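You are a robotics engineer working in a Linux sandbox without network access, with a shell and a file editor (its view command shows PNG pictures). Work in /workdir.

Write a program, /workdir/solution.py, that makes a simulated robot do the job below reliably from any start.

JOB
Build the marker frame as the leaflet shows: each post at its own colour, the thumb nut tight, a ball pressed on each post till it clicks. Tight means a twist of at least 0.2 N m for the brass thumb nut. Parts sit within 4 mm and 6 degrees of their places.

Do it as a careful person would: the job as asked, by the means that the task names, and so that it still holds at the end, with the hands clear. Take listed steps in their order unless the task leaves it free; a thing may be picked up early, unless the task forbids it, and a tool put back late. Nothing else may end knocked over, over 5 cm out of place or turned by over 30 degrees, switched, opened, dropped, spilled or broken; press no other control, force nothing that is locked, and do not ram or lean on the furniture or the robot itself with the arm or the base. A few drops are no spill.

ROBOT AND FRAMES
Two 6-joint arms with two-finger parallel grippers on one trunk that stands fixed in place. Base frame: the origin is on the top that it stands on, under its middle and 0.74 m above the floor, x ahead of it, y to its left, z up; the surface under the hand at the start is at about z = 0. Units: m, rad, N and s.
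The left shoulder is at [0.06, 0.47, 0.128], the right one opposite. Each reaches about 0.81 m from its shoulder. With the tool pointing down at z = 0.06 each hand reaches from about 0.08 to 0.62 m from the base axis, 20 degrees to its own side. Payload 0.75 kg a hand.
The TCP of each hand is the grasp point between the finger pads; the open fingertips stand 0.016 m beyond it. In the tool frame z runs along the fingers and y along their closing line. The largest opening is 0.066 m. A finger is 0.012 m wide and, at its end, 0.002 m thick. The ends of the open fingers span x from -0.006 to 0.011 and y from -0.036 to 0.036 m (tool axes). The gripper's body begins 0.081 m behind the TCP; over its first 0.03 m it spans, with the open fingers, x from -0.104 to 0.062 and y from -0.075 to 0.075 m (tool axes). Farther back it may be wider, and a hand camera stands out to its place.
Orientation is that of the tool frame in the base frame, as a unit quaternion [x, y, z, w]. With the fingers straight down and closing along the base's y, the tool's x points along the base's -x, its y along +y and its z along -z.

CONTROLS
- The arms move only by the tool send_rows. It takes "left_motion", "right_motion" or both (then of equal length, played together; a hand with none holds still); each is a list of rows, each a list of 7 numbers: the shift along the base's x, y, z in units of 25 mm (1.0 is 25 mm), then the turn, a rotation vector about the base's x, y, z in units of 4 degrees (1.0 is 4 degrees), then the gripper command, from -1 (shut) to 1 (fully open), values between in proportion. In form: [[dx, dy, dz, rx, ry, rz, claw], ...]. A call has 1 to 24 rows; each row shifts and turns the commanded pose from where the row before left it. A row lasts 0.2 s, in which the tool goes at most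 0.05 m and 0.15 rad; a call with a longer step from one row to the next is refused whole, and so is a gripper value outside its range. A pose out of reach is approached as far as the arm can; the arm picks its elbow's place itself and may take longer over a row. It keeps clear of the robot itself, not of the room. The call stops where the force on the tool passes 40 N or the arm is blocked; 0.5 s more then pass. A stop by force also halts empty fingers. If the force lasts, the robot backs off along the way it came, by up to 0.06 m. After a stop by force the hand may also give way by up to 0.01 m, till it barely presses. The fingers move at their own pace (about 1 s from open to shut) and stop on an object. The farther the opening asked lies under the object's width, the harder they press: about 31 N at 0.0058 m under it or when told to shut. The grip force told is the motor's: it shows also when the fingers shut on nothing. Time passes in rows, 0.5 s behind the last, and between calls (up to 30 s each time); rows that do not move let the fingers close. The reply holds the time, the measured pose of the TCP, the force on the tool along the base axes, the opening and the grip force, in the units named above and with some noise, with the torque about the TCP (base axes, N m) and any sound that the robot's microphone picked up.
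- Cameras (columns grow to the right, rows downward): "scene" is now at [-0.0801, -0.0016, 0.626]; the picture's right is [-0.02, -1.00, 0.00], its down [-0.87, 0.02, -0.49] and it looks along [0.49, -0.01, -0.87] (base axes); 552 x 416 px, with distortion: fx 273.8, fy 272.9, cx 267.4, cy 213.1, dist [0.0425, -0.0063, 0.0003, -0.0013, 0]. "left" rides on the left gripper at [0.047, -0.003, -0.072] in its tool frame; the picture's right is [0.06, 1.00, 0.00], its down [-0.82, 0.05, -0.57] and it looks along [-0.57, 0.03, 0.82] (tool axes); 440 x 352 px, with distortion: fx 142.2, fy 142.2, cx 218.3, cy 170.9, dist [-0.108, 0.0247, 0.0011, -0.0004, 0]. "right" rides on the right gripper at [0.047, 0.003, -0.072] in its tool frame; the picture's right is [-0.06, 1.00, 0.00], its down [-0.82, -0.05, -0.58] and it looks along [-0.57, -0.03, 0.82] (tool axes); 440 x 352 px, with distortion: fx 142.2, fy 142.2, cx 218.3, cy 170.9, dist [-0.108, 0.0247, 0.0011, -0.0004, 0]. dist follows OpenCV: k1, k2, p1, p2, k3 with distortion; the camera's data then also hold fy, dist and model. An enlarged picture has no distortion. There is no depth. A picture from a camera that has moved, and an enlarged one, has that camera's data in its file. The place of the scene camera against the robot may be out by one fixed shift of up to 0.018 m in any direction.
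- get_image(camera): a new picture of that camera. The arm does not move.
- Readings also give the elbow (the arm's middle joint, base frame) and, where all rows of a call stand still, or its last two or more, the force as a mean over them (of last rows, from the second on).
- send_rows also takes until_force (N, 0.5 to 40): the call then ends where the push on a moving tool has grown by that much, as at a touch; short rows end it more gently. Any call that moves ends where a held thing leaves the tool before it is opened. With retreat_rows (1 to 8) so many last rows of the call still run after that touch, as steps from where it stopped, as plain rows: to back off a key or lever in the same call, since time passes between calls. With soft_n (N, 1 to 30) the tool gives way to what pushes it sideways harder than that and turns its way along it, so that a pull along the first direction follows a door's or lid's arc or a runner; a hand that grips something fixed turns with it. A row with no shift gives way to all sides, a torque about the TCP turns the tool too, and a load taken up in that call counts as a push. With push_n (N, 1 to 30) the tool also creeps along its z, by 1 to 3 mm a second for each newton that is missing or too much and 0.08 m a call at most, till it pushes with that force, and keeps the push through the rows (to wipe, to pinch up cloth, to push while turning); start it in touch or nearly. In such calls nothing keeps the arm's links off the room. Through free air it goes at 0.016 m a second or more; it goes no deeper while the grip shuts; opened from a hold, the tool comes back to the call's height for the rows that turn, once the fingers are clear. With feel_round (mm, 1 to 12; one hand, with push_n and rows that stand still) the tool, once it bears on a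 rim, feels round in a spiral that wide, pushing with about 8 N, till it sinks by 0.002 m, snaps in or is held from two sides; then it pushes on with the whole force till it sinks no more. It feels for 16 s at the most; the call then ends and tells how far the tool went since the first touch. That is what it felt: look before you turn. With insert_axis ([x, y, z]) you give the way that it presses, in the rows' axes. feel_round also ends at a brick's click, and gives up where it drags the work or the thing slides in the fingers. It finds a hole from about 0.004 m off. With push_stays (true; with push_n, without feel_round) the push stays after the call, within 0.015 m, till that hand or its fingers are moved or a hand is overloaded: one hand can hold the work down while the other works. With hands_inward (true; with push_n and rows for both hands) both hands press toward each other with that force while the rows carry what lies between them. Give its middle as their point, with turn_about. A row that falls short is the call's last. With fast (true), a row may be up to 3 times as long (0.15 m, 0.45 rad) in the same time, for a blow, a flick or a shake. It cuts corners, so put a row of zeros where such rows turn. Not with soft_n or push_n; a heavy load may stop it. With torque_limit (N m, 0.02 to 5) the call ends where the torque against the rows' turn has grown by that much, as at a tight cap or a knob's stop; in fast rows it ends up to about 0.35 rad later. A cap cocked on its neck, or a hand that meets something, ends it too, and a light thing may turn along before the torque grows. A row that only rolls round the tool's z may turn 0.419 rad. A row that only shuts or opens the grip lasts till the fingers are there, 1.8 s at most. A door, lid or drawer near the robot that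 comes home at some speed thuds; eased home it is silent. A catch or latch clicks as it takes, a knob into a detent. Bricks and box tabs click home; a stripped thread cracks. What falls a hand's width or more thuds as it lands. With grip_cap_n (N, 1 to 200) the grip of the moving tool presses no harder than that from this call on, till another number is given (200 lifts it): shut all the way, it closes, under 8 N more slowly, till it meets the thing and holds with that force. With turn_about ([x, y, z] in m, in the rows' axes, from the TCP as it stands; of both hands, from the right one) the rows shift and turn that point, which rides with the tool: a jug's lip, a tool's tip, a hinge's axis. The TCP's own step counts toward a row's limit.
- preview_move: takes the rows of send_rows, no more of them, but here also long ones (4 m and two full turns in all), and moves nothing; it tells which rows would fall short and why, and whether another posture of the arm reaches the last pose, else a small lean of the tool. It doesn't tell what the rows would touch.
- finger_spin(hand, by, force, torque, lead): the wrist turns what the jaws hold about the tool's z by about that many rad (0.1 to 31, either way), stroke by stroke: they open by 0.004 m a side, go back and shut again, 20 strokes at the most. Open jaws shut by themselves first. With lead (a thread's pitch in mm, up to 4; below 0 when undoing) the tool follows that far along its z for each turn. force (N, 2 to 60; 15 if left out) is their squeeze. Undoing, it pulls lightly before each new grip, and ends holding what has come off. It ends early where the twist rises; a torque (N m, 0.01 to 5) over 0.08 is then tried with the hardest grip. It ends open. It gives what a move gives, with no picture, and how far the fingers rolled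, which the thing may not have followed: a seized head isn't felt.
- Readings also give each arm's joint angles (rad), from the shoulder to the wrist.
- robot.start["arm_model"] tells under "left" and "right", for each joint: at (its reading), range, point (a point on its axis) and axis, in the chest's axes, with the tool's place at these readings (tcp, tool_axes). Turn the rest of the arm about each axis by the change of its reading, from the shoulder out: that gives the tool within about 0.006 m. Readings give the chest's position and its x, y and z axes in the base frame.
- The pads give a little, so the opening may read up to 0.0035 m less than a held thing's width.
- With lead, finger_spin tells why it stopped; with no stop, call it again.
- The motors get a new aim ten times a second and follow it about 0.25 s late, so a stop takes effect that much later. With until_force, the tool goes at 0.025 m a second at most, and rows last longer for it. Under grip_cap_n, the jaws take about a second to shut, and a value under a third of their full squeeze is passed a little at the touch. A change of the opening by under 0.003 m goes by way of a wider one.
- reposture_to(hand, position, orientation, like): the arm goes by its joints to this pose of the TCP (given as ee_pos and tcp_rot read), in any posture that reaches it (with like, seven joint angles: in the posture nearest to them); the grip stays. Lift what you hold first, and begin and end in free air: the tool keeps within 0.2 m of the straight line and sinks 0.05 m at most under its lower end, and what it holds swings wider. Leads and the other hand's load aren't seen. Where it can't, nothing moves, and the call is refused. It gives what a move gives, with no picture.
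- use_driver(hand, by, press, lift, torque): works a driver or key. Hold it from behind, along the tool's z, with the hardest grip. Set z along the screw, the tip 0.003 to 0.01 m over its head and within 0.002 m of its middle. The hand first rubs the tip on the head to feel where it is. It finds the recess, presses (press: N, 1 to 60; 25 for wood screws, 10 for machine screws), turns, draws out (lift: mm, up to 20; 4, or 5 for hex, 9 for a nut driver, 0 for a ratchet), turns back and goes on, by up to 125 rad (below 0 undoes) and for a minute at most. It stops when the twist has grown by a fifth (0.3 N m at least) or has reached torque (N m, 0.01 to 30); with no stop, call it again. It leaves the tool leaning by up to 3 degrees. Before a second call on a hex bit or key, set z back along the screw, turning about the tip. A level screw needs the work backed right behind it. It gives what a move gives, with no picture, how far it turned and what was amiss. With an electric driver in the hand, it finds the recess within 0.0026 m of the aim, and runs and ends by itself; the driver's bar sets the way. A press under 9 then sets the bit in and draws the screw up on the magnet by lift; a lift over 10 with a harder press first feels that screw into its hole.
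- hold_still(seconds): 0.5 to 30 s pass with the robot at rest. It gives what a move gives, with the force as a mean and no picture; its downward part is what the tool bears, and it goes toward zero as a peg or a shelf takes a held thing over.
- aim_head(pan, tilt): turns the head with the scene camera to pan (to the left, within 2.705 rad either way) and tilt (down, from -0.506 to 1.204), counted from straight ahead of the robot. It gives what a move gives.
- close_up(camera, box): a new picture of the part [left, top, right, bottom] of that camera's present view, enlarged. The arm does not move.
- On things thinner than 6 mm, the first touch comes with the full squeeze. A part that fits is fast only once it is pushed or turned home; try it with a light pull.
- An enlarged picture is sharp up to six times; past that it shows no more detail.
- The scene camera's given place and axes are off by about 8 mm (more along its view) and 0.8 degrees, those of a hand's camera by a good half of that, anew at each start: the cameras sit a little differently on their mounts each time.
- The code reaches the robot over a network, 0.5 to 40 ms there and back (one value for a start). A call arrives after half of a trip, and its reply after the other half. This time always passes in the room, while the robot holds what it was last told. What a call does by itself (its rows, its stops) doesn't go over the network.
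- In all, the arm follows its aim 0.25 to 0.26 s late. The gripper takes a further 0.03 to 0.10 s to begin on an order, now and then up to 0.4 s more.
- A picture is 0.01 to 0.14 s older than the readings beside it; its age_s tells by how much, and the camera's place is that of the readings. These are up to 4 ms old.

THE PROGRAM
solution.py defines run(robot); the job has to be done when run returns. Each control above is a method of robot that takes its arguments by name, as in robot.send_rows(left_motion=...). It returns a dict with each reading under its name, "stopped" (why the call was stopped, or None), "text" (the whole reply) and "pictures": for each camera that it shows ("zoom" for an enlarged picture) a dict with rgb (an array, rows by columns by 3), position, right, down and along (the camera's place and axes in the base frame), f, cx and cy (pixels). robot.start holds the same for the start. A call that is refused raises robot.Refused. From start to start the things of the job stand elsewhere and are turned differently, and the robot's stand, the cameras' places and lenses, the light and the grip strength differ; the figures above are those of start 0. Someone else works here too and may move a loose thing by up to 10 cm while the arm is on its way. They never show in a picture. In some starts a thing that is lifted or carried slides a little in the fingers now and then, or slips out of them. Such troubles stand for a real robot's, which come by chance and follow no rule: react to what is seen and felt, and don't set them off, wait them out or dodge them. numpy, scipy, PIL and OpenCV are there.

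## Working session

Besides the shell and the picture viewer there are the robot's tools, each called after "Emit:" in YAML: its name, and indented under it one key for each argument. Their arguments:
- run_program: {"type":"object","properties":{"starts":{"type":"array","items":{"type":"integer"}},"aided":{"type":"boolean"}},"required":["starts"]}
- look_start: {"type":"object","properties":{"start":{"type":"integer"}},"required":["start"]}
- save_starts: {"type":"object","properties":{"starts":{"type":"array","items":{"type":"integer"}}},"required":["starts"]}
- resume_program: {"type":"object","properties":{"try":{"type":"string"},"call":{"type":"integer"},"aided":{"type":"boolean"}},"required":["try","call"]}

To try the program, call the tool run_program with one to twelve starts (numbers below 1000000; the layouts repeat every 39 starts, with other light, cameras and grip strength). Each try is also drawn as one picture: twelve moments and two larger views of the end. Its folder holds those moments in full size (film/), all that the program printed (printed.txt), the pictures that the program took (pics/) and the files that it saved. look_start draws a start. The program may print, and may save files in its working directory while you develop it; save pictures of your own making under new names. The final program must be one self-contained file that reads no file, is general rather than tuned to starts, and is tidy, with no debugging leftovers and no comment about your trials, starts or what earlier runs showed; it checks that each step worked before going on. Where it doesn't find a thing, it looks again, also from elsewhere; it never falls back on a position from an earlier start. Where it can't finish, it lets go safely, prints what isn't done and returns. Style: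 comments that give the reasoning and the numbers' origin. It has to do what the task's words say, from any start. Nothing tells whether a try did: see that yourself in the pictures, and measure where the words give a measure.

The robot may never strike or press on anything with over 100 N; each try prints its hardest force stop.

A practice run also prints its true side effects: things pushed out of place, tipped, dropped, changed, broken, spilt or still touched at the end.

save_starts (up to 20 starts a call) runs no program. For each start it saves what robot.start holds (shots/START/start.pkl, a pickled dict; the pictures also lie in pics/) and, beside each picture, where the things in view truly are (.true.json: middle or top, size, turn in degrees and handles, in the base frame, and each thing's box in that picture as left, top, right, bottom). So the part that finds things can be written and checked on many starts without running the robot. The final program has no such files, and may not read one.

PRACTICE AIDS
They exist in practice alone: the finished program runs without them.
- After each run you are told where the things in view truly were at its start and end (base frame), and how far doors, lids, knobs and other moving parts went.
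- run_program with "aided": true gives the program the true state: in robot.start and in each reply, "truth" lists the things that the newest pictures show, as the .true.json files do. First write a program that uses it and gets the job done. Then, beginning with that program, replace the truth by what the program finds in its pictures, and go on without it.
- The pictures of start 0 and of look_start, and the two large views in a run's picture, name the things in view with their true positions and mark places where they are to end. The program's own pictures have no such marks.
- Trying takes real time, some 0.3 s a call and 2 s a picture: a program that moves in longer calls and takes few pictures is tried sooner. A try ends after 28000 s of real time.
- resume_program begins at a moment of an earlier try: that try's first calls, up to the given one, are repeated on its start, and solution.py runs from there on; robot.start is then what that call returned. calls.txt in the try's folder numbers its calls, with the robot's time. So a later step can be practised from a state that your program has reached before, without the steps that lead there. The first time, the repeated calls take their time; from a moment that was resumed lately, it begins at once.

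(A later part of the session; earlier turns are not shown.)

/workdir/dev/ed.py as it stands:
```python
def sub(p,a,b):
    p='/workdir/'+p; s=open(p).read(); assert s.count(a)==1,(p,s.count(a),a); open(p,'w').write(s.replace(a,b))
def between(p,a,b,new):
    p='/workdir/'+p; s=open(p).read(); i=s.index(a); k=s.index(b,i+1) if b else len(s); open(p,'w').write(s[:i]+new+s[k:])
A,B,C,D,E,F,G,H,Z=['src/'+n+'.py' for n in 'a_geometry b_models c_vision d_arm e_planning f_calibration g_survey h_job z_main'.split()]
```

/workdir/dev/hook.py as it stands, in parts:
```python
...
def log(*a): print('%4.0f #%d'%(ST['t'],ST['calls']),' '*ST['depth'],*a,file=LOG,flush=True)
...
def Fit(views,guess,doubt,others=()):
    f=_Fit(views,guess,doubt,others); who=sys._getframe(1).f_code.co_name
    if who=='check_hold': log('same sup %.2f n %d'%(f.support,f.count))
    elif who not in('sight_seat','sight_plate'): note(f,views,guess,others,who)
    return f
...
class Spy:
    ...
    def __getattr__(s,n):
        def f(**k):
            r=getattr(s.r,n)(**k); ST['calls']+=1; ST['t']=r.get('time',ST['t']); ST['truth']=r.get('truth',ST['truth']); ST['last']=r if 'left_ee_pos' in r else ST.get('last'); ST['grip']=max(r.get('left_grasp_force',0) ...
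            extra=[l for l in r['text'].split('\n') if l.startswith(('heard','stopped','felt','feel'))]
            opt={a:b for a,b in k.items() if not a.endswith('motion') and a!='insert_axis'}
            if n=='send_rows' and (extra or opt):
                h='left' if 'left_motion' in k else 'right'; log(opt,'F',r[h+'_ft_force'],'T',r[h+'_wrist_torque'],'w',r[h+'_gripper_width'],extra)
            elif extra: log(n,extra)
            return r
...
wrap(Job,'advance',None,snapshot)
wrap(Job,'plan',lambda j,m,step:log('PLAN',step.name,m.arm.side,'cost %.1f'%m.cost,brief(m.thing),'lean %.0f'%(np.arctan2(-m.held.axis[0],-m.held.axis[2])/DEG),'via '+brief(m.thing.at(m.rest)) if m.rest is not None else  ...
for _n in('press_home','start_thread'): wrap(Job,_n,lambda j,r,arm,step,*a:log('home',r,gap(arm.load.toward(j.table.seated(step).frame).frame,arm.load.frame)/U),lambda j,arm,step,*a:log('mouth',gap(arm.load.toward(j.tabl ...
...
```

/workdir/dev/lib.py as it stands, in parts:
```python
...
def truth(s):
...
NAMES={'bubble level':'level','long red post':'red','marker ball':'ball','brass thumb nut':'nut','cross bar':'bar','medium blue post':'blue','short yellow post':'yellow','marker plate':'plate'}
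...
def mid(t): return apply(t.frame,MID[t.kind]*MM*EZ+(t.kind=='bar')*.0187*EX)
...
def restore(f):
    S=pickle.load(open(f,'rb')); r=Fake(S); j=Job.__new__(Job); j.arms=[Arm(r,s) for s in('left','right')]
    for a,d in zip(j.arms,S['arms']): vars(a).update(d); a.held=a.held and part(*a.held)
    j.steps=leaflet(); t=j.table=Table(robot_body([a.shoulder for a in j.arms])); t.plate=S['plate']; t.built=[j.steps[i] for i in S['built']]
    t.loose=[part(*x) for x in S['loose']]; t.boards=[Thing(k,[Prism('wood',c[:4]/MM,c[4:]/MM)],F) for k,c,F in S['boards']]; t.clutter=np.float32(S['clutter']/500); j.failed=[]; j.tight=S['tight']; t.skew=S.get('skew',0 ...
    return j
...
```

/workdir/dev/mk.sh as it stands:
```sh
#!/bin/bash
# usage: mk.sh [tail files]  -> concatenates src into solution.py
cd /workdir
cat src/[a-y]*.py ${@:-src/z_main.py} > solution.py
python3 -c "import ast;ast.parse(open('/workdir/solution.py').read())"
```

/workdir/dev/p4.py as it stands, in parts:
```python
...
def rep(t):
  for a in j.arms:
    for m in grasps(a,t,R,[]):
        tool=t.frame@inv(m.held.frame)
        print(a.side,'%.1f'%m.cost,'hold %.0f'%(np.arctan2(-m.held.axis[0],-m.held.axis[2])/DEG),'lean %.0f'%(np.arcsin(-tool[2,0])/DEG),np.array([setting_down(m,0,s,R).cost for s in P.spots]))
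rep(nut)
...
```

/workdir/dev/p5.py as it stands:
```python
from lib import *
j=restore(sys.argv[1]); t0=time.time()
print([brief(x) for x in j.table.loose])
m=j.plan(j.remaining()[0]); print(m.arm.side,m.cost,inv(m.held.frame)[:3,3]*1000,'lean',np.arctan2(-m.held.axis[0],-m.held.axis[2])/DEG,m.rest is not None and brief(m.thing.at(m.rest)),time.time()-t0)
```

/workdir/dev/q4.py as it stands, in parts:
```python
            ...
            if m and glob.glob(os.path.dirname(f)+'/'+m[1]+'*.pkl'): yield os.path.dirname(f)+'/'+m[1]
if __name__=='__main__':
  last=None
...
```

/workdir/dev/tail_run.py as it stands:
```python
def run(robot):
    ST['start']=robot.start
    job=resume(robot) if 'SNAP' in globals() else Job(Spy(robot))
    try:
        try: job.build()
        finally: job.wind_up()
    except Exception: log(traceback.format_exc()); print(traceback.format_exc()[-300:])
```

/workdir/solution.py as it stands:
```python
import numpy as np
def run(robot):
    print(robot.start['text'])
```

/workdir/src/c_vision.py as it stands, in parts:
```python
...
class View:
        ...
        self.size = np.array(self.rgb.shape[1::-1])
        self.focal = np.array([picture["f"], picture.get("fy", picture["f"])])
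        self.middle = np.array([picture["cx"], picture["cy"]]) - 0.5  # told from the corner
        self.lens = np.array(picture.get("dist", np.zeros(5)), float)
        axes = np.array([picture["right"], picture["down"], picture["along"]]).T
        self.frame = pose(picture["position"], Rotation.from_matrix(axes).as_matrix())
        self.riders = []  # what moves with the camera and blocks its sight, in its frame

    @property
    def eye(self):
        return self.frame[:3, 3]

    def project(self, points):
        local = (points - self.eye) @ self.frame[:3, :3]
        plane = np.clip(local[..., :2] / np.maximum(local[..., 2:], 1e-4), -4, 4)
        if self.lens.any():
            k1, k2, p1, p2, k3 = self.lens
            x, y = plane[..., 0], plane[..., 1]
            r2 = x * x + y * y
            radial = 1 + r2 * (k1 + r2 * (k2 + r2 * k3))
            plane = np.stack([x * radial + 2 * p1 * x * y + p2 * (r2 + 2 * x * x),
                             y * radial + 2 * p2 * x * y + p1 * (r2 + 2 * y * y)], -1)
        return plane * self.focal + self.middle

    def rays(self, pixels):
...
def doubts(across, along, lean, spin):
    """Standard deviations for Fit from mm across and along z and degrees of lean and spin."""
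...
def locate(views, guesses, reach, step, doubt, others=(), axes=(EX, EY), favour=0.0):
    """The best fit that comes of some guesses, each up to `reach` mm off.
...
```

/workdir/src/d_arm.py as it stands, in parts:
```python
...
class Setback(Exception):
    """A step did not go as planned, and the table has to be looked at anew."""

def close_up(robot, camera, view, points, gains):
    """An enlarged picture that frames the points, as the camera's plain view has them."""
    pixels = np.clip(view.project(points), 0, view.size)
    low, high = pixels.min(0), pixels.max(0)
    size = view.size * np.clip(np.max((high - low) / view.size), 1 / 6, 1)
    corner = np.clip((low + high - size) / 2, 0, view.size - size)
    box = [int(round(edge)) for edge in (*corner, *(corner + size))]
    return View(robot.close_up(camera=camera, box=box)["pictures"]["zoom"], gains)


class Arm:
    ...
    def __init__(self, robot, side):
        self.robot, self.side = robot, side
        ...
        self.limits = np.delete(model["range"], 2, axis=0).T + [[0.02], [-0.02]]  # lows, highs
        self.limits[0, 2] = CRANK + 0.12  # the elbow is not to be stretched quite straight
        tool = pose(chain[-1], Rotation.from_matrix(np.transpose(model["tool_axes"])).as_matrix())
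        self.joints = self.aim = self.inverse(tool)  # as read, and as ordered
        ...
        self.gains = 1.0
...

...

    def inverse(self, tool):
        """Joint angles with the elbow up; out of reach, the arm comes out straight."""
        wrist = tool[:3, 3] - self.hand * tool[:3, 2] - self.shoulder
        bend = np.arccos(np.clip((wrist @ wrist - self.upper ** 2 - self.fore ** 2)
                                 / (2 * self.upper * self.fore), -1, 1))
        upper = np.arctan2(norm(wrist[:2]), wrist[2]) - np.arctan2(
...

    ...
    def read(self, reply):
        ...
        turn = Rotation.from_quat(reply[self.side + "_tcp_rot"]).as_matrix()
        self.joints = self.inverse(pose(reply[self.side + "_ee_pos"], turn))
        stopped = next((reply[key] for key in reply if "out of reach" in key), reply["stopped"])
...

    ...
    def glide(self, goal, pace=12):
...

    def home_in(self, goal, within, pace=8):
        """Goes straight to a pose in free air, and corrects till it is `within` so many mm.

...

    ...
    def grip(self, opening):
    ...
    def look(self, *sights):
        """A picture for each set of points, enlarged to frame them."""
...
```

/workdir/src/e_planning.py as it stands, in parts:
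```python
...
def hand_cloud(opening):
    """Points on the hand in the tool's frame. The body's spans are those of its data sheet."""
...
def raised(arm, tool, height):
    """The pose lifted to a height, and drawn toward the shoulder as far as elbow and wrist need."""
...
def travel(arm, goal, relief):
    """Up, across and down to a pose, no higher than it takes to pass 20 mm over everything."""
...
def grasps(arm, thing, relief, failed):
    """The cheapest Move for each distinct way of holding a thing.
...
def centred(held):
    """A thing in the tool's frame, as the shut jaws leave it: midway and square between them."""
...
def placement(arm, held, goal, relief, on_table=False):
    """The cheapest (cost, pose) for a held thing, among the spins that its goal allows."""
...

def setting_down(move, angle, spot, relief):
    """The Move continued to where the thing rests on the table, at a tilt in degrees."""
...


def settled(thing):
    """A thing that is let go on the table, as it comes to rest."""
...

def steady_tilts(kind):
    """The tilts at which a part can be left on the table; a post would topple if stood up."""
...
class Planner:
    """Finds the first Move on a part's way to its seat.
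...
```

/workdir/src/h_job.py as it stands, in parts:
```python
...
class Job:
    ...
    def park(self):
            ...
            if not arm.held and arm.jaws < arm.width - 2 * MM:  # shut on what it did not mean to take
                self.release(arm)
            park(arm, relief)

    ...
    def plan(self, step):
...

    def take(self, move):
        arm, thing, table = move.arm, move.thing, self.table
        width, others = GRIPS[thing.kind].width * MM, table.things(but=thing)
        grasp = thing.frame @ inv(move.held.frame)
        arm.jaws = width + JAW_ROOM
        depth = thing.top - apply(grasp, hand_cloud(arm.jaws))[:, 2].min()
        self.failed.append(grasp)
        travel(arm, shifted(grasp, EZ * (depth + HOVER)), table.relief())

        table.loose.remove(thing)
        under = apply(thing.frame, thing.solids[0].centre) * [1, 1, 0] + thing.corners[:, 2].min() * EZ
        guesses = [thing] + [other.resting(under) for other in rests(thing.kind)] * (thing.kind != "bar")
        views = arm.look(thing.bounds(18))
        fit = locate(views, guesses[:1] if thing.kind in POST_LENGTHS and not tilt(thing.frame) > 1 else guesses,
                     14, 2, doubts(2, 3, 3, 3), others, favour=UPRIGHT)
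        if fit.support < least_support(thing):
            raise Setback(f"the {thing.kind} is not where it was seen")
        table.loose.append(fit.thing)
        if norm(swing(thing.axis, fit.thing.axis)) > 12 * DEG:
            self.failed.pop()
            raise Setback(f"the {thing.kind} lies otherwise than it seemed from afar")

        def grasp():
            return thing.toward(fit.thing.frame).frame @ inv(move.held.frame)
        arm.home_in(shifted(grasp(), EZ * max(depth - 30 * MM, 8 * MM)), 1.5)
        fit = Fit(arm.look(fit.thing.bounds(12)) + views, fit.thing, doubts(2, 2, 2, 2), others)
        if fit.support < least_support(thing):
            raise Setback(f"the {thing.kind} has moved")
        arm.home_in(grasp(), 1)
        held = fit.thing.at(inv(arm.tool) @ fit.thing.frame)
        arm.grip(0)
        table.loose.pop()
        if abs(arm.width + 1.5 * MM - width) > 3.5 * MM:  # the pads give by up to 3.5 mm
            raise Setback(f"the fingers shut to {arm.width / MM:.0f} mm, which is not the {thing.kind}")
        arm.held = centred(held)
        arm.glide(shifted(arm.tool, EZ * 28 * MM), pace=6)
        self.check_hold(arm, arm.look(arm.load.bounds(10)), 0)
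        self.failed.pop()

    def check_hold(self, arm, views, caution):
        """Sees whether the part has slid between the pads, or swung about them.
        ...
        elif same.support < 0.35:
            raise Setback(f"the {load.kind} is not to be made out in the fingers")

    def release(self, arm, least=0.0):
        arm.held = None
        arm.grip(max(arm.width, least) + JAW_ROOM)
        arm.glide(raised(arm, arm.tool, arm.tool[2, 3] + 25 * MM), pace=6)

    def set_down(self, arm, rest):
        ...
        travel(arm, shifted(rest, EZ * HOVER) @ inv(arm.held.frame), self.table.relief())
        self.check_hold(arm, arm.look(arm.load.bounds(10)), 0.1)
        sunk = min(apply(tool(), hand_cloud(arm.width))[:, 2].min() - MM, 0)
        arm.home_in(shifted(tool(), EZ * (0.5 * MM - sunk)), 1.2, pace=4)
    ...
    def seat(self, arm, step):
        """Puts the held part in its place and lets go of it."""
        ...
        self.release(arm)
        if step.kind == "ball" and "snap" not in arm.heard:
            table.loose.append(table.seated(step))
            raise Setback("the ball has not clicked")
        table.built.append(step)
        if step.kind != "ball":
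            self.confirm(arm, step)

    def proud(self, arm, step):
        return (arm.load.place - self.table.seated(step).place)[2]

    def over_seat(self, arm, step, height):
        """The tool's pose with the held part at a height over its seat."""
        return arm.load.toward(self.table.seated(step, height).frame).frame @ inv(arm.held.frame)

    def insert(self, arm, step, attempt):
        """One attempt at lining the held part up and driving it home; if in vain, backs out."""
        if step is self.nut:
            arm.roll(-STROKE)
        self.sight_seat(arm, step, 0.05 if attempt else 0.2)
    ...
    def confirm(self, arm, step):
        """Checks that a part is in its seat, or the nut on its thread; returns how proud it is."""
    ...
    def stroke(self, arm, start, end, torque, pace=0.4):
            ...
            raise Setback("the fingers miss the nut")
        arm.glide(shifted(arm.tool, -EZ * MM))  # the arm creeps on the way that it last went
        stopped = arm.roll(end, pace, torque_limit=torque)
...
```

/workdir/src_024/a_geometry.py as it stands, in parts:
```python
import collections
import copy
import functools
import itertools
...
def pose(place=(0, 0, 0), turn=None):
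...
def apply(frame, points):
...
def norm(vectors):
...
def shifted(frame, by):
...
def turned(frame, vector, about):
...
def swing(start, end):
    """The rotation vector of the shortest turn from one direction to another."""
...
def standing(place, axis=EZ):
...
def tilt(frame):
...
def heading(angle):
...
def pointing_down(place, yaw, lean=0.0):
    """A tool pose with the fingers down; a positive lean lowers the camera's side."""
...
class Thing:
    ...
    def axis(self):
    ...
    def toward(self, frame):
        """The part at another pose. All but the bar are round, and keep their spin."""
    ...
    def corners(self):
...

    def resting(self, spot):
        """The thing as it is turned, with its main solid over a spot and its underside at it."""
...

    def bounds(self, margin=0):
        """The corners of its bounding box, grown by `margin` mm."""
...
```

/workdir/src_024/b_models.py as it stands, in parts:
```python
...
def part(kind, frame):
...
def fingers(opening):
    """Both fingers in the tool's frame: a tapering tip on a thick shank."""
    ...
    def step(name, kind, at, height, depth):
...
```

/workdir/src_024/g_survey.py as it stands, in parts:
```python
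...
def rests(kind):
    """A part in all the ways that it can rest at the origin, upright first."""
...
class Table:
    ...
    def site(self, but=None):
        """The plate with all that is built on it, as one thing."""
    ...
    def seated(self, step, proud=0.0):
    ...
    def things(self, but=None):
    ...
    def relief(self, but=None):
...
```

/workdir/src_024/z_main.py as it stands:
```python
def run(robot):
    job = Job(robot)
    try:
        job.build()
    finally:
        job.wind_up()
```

```bash
cd /workdir/dev && python3 - <<'E'
from ed import *
between(H,'''    def take(self, move):''','''    def release(''','''    def take(self, move):
        """Goes down on a part in two steps, looking before each, and lifts it."""
        arm, thing, table = move.arm, move.thing, self.table
        width, others = GRIPS[thing.kind].width * MM, table.things(but=thing)

        def grasp(seen, height=0.0):
            return shifted(thing.toward(seen.frame).frame @ inv(move.held.frame), EZ * height)

        arm.jaws = width + JAW_ROOM
        depth = thing.top - apply(grasp(thing), hand_cloud(arm.jaws))[:, 2].min()
        self.failed.append(grasp(thing))  # till it has proved good
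        travel(arm, grasp(thing, depth + HOVER), table.relief())

        table.loose.remove(thing)
        racked = thing.kind in POST_LENGTHS and tilt(thing.frame) < 45 * DEG
        guesses = [thing]
        if not racked and thing.kind != "bar":
            guesses += [other.resting(thing.footing) for other in rests(thing.kind)]
        far = arm.look(thing.bounds(18))
        fit = locate(far, guesses, 14, 2, doubts(2, 3, 3, 3), others, favour=UPRIGHT)
        if fit.support < 0.55:
            raise Setback(f"the {thing.kind} is not where it was seen")
        table.loose.append(fit.thing)
        if norm(swing(thing.axis, fit.thing.axis)) > 12 * DEG:
            self.failed.pop()
            raise Setback(f"the {thing.kind} lies otherwise than it seemed from afar")

        arm.home_in(grasp(fit.thing, max(depth - 30 * MM, 8 * MM)), 1.5)
        near = arm.look(fit.thing.bounds(12))
        seen = locate(near + far, [fit.thing], 6, 1, doubts(2, 2, 2, 2), others, axes=[EZ]).thing
        if Fit(near, seen, doubts(0.5, 0.5, 0.5, 0.5), others).support < 0.45:
            raise Setback(f"the {thing.kind} has moved")
        arm.home_in(grasp(seen), 1)
        held = seen.at(inv(arm.tool) @ seen.frame)
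        arm.grip(0)
        table.loose.pop()
        if abs(arm.width + 1.5 * MM - width) > 3.5 * MM:  # the pads give by up to 3.5 mm
            raise Setback(f"the fingers shut to {arm.width / MM:.0f} mm, which is no {thing.kind}")
        arm.held = centred(held)
        arm.lift(28 * MM)
        self.check_hold(arm, arm.look(arm.load.bounds(10)), 0)
        self.failed.pop()

    def check_hold(self, arm, views, caution):
        """Sees whether the part has slid between the pads, or swung about them.

        Edges behind it can pass for its own, so a change counts only if it
        fits better by the share `caution`.
        """
        tool, load, others = arm.tool, arm.load, [self.table.site()]
        guesses = [load.at(turned(load.frame, tool[:3, 1] * angle * DEG, apply(tool, PAD)))
                   for angle in sorted(range(-40, 41, 5), key=abs)]
        same = Fit(views, load, doubts(0.1, 0.1, 0.2, 0.2), others)
        fit = locate(views, guesses, 7.5, 1.5, doubts(1, 1, 3, 2), others,
                     axes=tool[:3, ::2].T, favour=0.05)
        if fit.support > 0.45 and fit.merit > same.merit + caution * same.count:
            arm.held = load.at(inv(tool) @ fit.thing.frame)
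        elif same.support < 0.35:
            raise Setback(f"the {load.kind} is not to be made out in the fingers")

''')
sub(H,'''        arm.glide(raised(arm, arm.tool, arm.tool[2, 3] + 25 * MM), pace=6)
''','''        arm.lift(25 * MM)
''')
sub(D,'''    def home_in(''','''    def lift(self, height):
        self.glide(shifted(self.tool, EZ * height), pace=6)

    def home_in(''')
sub(H,'''        arm.glide(shifted(arm.tool, -EZ * MM))  # the arm''','''        arm.lift(-MM)  # the arm''')
sub(H,'''        self.check_hold(arm, arm.look(arm.load.bounds(10)), 0.1)
''','''        with contextlib.suppress(Unclear):
            self.check_hold(arm, arm.look(arm.load.bounds(10)), 0.1)
''')
sub(H,'''raise Setback(f"the {load.kind} is not to be made out''','''raise Unclear(f"the {load.kind} is not to be made out''')
sub(D,'''def close_up(''','''class Unclear(Setback):
    """It is not known how a part sits in the fingers."""


def close_up(''')
sub(A,'import copy\n','import contextlib\nimport copy\n')
between(A,'''    def resting(self, spot):''','''    def bounds(''','''    @property
    def footing(self):
        """The spot under its main solid, at the height of its underside."""
        return np.r_[apply(self.frame, self.solids[0].centre)[:2], self.corners[:, 2].min()]

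    def resting(self, spot):
        return self.at(shifted(self.frame, spot - self.footing))

''')
between(H,'''        self.release(arm)
        if step.kind == "ball" and''','''    def proud(''','''        if step.kind == "ball" and "snap" not in arm.heard:
            table.loose.append(table.seated(step))
            self.release(arm)
            raise Setback("the ball has not clicked")
        table.built.append(step)
        self.release(arm)
        if step.kind != "ball":
            self.confirm(arm, step)

''')
between(H,'''    def over_seat(''','''    def insert(''','''    def over_seat(self, arm, step, height):
        """The tool's pose with the held part at a height over its seat."""
        load = arm.load
        if step is self.nut:  # it is the wrist that has to be upright; the stud rights the nut
            load = load.toward(standing(load.place, -arm.tool[:3, 2]))
        return load.toward(self.table.seated(step, height).frame).frame @ inv(load.frame) @ arm.tool

''')
E
grep -n "least_support\|standing(" ../src/*.py
```

```text
../src/a_geometry.py:79:def standing(place, axis=EZ):
../src/g_survey.py:89:def least_support(thing):
../src/g_survey.py:187:                if fit.support > least_support(fit.thing) and rest.sum() < 0.65 * len(patch):
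../src/g_survey.py:200:                if fit.support > least_support(fit.thing) and fit.thing.place[2] > 2 * MM:
../src/g_survey.py:258:                      > least_support(thing)]
../src/h_job.py:281:            load = load.toward(standing(load.place, -arm.tool[:3, 2]))
```

```bash
cd /workdir/dev && python3 - <<'E'
from ed import *
sub(D,'''        self.limits[0, 2] = CRANK + 0.12  # the elbow is not to be stretched quite straight
''','')
sub(D,'''    def inverse(self, tool):
        """Joint angles with the elbow up; out of reach, the arm comes out straight."""''','''    def inverse(self, tool, least_bend=0.2):
        """Joint angles with the elbow up; out of reach, the arm comes out nearly straight."""''')
sub(D,'''                                 / (2 * self.upper * self.fore), -1, 1))''','''                                 / (2 * self.upper * self.fore), -1, np.cos(least_bend)))''')
sub(D,'''pose(reply[self.side + "_ee_pos"], turn))''','''pose(reply[self.side + "_ee_pos"], turn), least_bend=0)''')
E
cat p3.py; python3 -c "
from lib import *
for t in truth(19): print(t)" | cut -c1-220
```

```text
from lib import *
import multiprocessing as mp
cv2.setNumThreads(1)
def one(d):
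    s=int(d.split('start')[1]); j=restore(sorted(glob.glob(d+'/s*.pkl'))[0]); T=j.table; T.loose=[]; T.update(pano(d)); out=[]; t0=time.time()
    for step in j.steps:
        for k in range(5):
            try: m=j.plan(step)
            except Exception as e: out.append('FAIL '+step.kind+repr(e)[:40]); break
            out.append('%s%s%.0f/%.0f%s'%(step.kind[:3],m.arm.side[0].upper(),m.cost,np.arctan2(-m.held.axis[0],-m.held.axis[2])/DEG,'>' if m.rest is not None else '')); T.loose.remove(m.thing)
            if m.rest is None: break
            T.loose.append(settled(m.thing.at(m.rest)))
        T.built.append(step)
    return '%d %.0fs '%(s,time.time()-t0)+' '.join(out)
ds=[d for d in sorted(glob.glob('/workdir/runs/*/pano.png')) if len(sys.argv)<2 or d[:-9].split('start')[1] in sys.argv[1:]]
with mp.Pool(2) as p:
    for r in p.imap(one,[d[:-9] for d in ds]): print(r)
{'name': 'marker plate', 'centre': [0.18, 0.018, 0.055], 'size': [0.19, 0.136, 0.109], 'yaw': 149.0, 'tilt': 0, 'foot_top_z': [0.0, 0.109], 'box': [224, 181, 313, 268]}
{'name': 'bubble level', 'centre': [0.346, 0.158, 0.009], 'size': [0.024, 0.024, 0.018], 'yaw': 118.0, 'tilt': 180, 'foot_top_z': [0.0, 0.018], 'box': [220, 158, 230, 168]}
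{'name': 'cross bar', 'centre': [0.355, -0.122, 0.015], 'size': [0.179, 0.024, 0.03], 'yaw': 92.0, 'tilt': 0, 'foot_top_z': [0.0, 0.03], 'box': [292, 159, 359, 175]}
{'name': 'medium blue post', 'centre': [0.192, 0.291, 0.04], 'size': [0.01, 0.01, 0.072], 'yaw': -70.0, 'tilt': 0, 'foot_top_z': [0.004, 0.076], 'box': [151, 195, 164, 209]}
{'name': 'short yellow post', 'centre': [0.176, 0.333, 0.03], 'size': [0.01, 0.01, 0.052], 'yaw': -70.0, 'tilt': 0, 'foot_top_z': [0.004, 0.056], 'box': [135, 203, 146, 213]}
{'name': 'long red post', 'centre': [0.292, 0.279, 0.05], 'size': [0.01, 0.01, 0.092], 'yaw': -70.0, 'tilt': 0, 'foot_top_z': [0.004, 0.096], 'box': [164, 155, 178, 176]}
{'name': 'medium blue post', 'centre': [0.276, 0.322, 0.04], 'size': [0.01, 0.01, 0.072], 'yaw': -70.0, 'tilt': 0, 'foot_top_z': [0.004, 0.076], 'box': [148, 164, 160, 179]}
{'name': 'short yellow post', 'centre': [0.207, 0.248, 0.03], 'size': [0.01, 0.01, 0.052], 'yaw': -70.0, 'tilt': 0, 'foot_top_z': [0.004, 0.056], 'box': [174, 195, 182, 204]}
{'name': 'long red post', 'centre': [0.26, 0.364, 0.05], 'size': [0.01, 0.01, 0.092], 'yaw': -70.0, 'tilt': 0, 'foot_top_z': [0.004, 0.096], 'box': [125, 162, 143, 183]}
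{'name': 'brass thumb nut', 'centre': [0.079, -0.323, 0.007], 'size': [0.026, 0.026, 0.014], 'yaw': 61.0, 'tilt': 0, 'foot_top_z': [0.0, 0.014], 'box': [408, 268, 423, 281]}
{'name': 'marker ball', 'centre': [0.055, -0.124, 0.015], 'size': [0.025, 0.025, 0.03], 'yaw': 2.0, 'tilt': 0, 'foot_top_z': [0.0, 0.03], 'box': [321, 270, 333, 282]}
{'name': 'marker ball', 'centre': [0.118, -0.182, 0.013], 'size': [0.025, 0.025, 0.03], 'yaw': -41.0, 'tilt': 144, 'foot_top_z': [-0.008, 0.034], 'box': [346, 244, 358, 257]}
{'name': 'marker ball', 'centre': [0.088, -0.247, 0.015], 'size': [0.025, 0.025, 0.03], 'yaw': -89.0, 'tilt': 0, 'foot_top_z': [0.0, 0.03], 'box': [376, 261, 388, 272]}
{'name': 'marker ball', 'centre': [0.207, -0.129, 0.025], 'size': [0.025, 0.025, 0.03], 'yaw': 158.0, 'tilt': 0, 'foot_top_z': [0.01, 0.04], 'box': [325, 208, 335, 219]}
{'name': 'marker ball', 'centre': [0.22, -0.2, 0.025], 'size': [0.025, 0.025, 0.03], 'yaw': -90.0, 'tilt': 0, 'foot_top_z': [0.01, 0.04], 'box': [354, 206, 364, 216]}
{'name': 'marker ball', 'centre': [0.196, -0.263, 0.025], 'size': [0.025, 0.025, 0.03], 'yaw': -64.0, 'tilt': 0, 'foot_top_z': [0.01, 0.04], 'box': [381, 217, 392, 228]}
```

```bash
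cd /workdir/dev && cat > p6.py <<'E'
from lib import *
import multiprocessing as mp
cv2.setNumThreads(1)
def one(s):
    j=restore('/workdir/runs/024_start41/s0090.pkl'); T=j.table; T.boards=[]; T.clutter*=0; T.loose=[]
    for a in j.arms: a.limits=Arm(a.robot,a.side).limits
    for t in truth(s):
        k=NAMES.get(t['name'])
        if k=='plate': T.plate=pose([*t['centre'][:2],0],rot(EZ*t['yaw']*DEG))
        elif k:
            g=part(k,pose(turn=rot(EZ*t['yaw']*DEG)@rot(EY*t['tilt']*DEG*(k!='bar')))); T.loose.append(g.at(shifted(g.frame,t['centre']-mid(g))))
    out=[]; t0=time.time()
    for step in j.steps:
        for k in range(5):
            try: m=j.plan(step)
            except Exception as e: out.append('FAIL '+step.kind+repr(e)[:40]); break
            if m.cost>4: out.append('%s%s%.0f/%.0f%s'%(step.kind[:3],m.arm.side[0].upper(),m.cost,np.arctan2(-m.held.axis[0],-m.held.axis[2])/DEG,'>' if m.rest is not None else ''))
            T.loose.remove(m.thing)
            if m.rest is None: break
            T.loose.append(settled(m.thing.at(m.rest)))
        T.built.append(step)
    return '%d %.0fs '%(s,time.time()-t0)+' '.join(out)
with mp.Pool(2) as p:
    for r in p.imap(one,list(map(int,sys.argv[1:])) or range(39)): print(r)
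E
sed -i "s/for a,d in zip(j.arms,S\['arms'\]): vars(a).update(d);/for a,d in zip(j.arms,S['arms']): d.pop('limits'); vars(a).update(d);/" lib.py; cat emb.py; python3 p6.py
```

```text
import sys,zlib,base64
b=base64.b85encode(zlib.compress(open(sys.argv[1],'rb').read(),9)).decode()
open('/workdir/dev/_snap.py','w').write('import zlib,base64\nSNAP=pickle.loads(zlib.decompress(base64.b85decode(%r)))\n'%b+'''
def resume(robot):
    S=SNAP; spy=Spy(robot); now=robot.start
    spy.start=ST['start']={**S['start'],'pictures':{k:{**p,'rgb':np.zeros((352,440,3) if k in('left','right') else (416,552,3),np.uint8)} for k,p in S['cam'].items()}}
    global finger_shot
    fs=finger_shot; finger_shot=lambda a:None; j=Job(spy); finger_shot=fs
    for a,d in zip(j.arms,S['arms']):
        vars(a).update(d); a.held=None; was=a.joints
        if a.side+'_ee_pos' in now: a.read(now)
        if norm(was-a.joints)>.02: a.aim=a.joints
        a.held=d['held'] and part(*d['held'])
    t=j.table; t.plate=S['plate']; t.built=[j.steps[i] for i in S['built']]
    t.loose=[part(*x) for x in S['loose']]; t.boards=[Thing(k,[Prism('wood',c[:4]/MM,c[4:]/MM)],F) for k,c,F in S['boards']]; t.clutter=np.float32(S['clutter']/500); j.tight=S['tight']; t.skew=S.get('skew',0)
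    j.calibrated=True; j.head.picture=spy.start['pictures']['head']; j.head.camera=View(j.head.picture); j.head.camera.frame,j.head.gains=S['head']
    return j
''')
0 10s barR6/-25 nutR11/-12>
1 6s 
2 13s nutR14/65>
3 10s levL7/-0 nutR11/-12>
4 10s levL4/-12 barR4/-25 nutR11/-25>
5 5s nutR4/-0
6 5s 
7 6s 
8 6s barR6/-12
9 13s barR10/-0> nutR11/-12>
10 5s 
11 6s nutR4/-0
12 12s nutR9/-12>
13 6s 
14 306s barR9/-38 FAIL nutSetback('no nut lies so that a hand can 
15 10s nutR12/-25>
16 10s nutR11/-12>
17 11s barR6/22 nutR9/-12>
18 6s 
19 71s levL25/-138> levR13/65> nutR6/-0 balR11/120>
20 5s barL5/-12 nutR4/-0
21 9s barL6/22 nutR12/-0>
22 9s barR6/22 nutR10/-12>
23 10s levL4/-25 nutR11/-12>
24 6s barL7/-25
25 10s barR5/-25 nutR10/-12>
26 11s levL5/-25 nutR11/-12>
27 5s nutR6/-0
28 5s nutR6/-0
29 11s levL4/-12 barR8/32 nutR9/-12>
30 7s balR14/148> balR6/55
31 8s nutR12/-38>
32 13s barR9/22 nutR10/-12>
33 5s nutR4/-0
34 5s 
35 10s nutR11/-12>
36 6s barL11/-0 nutR4/-0
37 16s barR12/-12> nutR11/-12>
38 6s 
```

```bash
cd /workdir/dev && sed -i "s/        vars(a).update(d); a.held=None/        d.pop('limits'); vars(a).update(d); a.held=None/" emb.py && timeout 400 python3 p5.py ../runs/024_start53/s0890.pkl; python3 -c "
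from lib import *
for t in truth(14):
  if t['name'] in NAMES and 'post' not in t['name']: print(t['name'],t['centre'],t['yaw'],t['tilt'])"
```

```text
['yellow[231 423   4] t1', 'ball[ 247 -196   28] t1', 'ball[ 297 -192   28] t1', 'red[319 332   7] t1', 'nut[ 270 -305   14] t180']
right 22.720868111840893 [-8.48 -0.02 -1.18] lean 141.7229547230141 nut[181  -2  14] t96 49.485520124435425
marker plate [0.345, 0.127, 0.055] -66.0 0
bubble level [0.272, 0.475, 0.009] -27.0 0
cross bar [0.403, -0.173, 0.022] -30.0 5
brass thumb nut [0.266, -0.307, 0.007] -126.0 180
marker ball [0.111, 0.046, 0.015] 176.0 0
marker ball [0.172, -0.11, 0.015] -20.0 0
marker ball [0.244, -0.198, 0.025] -85.0 0
marker ball [0.285, -0.094, 0.025] -85.0 0
marker ball [0.29, -0.144, 0.025] -85.0 0
marker ball [0.294, -0.194, 0.025] -85.0 0
```

```bash
cd /workdir/dev && cat > p7.py <<'E'
from lib import *
def make(s,n):
    j=restore('/workdir/runs/024_start41/s0090.pkl'); T=j.table; T.boards=[]; T.clutter*=0; T.loose=[]
    for t in truth(s):
        k=NAMES.get(t['name'])
        if k=='plate': T.plate=pose([*t['centre'][:2],0],rot(EZ*t['yaw']*DEG))
        elif k in n:
            g=part(k,pose(turn=rot(EZ*t['yaw']*DEG)@rot(EY*t['tilt']*DEG*(k!='bar')))); T.loose.append(g.at(shifted(g.frame,t['centre']-mid(g))))
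    return j
if __name__=='__main__':
  j=make(14,['nut']); T=j.table; T.built=j.steps[:10]
  nut=T.loose[0]; R=T.relief(but=nut); P=Planner(j.arms,R,[]); print(np.array(P.spots)[:,:2].T)
  np.set_printoptions(precision=0)
  def rep(t,ang):
   for a in j.arms:
    for m in grasps(a,t,R,[]):
        tool=t.frame@inv(m.held.frame); c=np.array([setting_down(m,ang,s,R).cost for s in P.spots])
        print(a.side,'%.1f'%m.cost,'hold %.0f'%(np.arctan2(-m.held.axis[0],-m.held.axis[2])/DEG),'lean %.0f'%(np.arcsin(-tool[2,0])/DEG),c if c.min()<99 else '')
  rep(nut,90)
E
python3 p7.py
```

```text
[[ 0.1   0.17  0.24  0.08  0.08  0.15  0.15  0.3   0.22  0.22  0.37  0.11  0.11  0.44]
 [ 0.    0.    0.    0.07 -0.07  0.07 -0.07 -0.03  0.07 -0.07 -0.03  0.13 -0.13  0.  ]]
right 2.5 hold -180 lean -0 [ 4.  4.  4.  4.  4.  4.  4.  4.  5.  4.  5. inf  4. inf]
right 2.9 hold 168 lean -12 
right 3.2 hold 155 lean -25 [6. 6. 6. 6. 6. 6. 6. 6. 9. 6. 6. 7. 6. 7.]
right 3.3 hold -168 lean 12 
right 3.5 hold -180 lean -0 [ 5.  5.  5.  5.  5.  5.  5.  5.  6.  5.  6. inf  5. inf]
right 3.5 hold 168 lean -12 
right 3.6 hold 142 lean -38 [5. 6. 6. 6. 5. 6. 5. 6. 6. 5. 6. 6. 5. 6.]
right 3.7 hold 155 lean -25 [ 7.  7.  7.  7.  6.  7.  6.  7. 10.  6.  7.  7.  6.  7.]
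right 3.8 hold -168 lean 12 
right 3.8 hold -158 lean 22 
right 4.1 hold 142 lean -38 [6. 6. 6. 6. 6. 6. 6. 6. 6. 6. 6. 6. 6. 6.]
right 4.2 hold -148 lean 32 
right 4.3 hold -158 lean 22 
right 4.8 hold -138 lean 42 [6. 6. 6. 6. 6. 6. 6. 6. 7. 6. 6. 7. 6. 7.]
right 4.9 hold -148 lean 32 
right 5.4 hold -130 lean 50 [7. 7. 7. 7. 6. 7. 6. 7. 7. 6. 7. 7. 6. 7.]
right 5.5 hold -138 lean 42 [7. 7. 7. 7. 6. 7. 6. 7. 7. 6. 7. 7. 6. 7.]
right 6.0 hold -130 lean 50 [7. 7. 7. 7. 7. 7. 7. 7. 7. 7. 7. 7. 7. 7.]
right 6.3 hold 135 lean -45 [8. 8. 8. 8. 8. 8. 8. 8. 8. 8. 8. 8. 8. 8.]
```

```bash
cd /workdir/dev && python3 - <<'E'
from ed import *
between(E,'''def setting_down(move''','''def steady_tilts''','''def tipped(thing, angle, spot):
    """The thing tipped on to a tilt in degrees, the way that it leans, and resting on a spot."""
    axis = np.cos(angle * DEG) * EZ + np.sin(angle * DEG) * heading(np.arctan2(*thing.axis[1::-1]))
    return thing.at(turned(thing.frame, swing(thing.axis, axis), spot)).resting(spot)


# From so many degrees off a tilt, a squat part rocks into it, which spares the hand a steep lean.
ROCKING = {("nut", 0): 22, ("nut", 90): 6, ("level", 0): 22, ("level", 90): 15}


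def setting_down(move, angle, spot, relief):
    """The Move continued to where the thing rests on the table, at a tilt in degrees."""
    thing = move.held.at(pointing_down(spot, 0) @ move.held.frame)
    lean = tilt(thing.frame) / DEG - angle
    angle += np.sign(lean) * np.clip(abs(lean) - 28, 0, ROCKING.get((thing.kind, angle), 0))
    goal = tipped(thing, angle, spot).frame
    cost, rest = placement(move.arm, move.held, goal, relief, on_table=True)
    return move._replace(cost=move.cost + cost, rest=rest)


def settled(thing):
    """A thing that is let go on the table, as it comes to rest."""
    angle = min(RESTS[thing.kind], key=lambda angle: abs(angle * DEG - tilt(thing.frame)))
    return tipped(thing, angle, thing.footing * [1, 1, 0])


''')
sub('dev/hook.py',"if l.startswith(('heard','stopped','felt','feel'))]","if l.startswith(('heard','stopped','felt','feel')) or 'out of reach' in l]")
sub('dev/hook.py',"    if who=='check_hold': log('same sup","    if who in('check_hold','take'): log('same sup")
open('/workdir/dev/hook.py','a').write('''_print=print
def print(*a,**k):
    _print(*a,**k)
    if 'file' not in k: log('PRINT',*a)
''')
E
python3 p6.py 14 19 2; cd ..; dev/mk.sh dev/hook.py dev/tail_run.py
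```

```text
14 53s barR9/-38 nutR22/142> nutR11/-58>
19 37s levL20/155> levL9/45 nutR6/-0 balR11/120>
2 12s nutR14/65>
```

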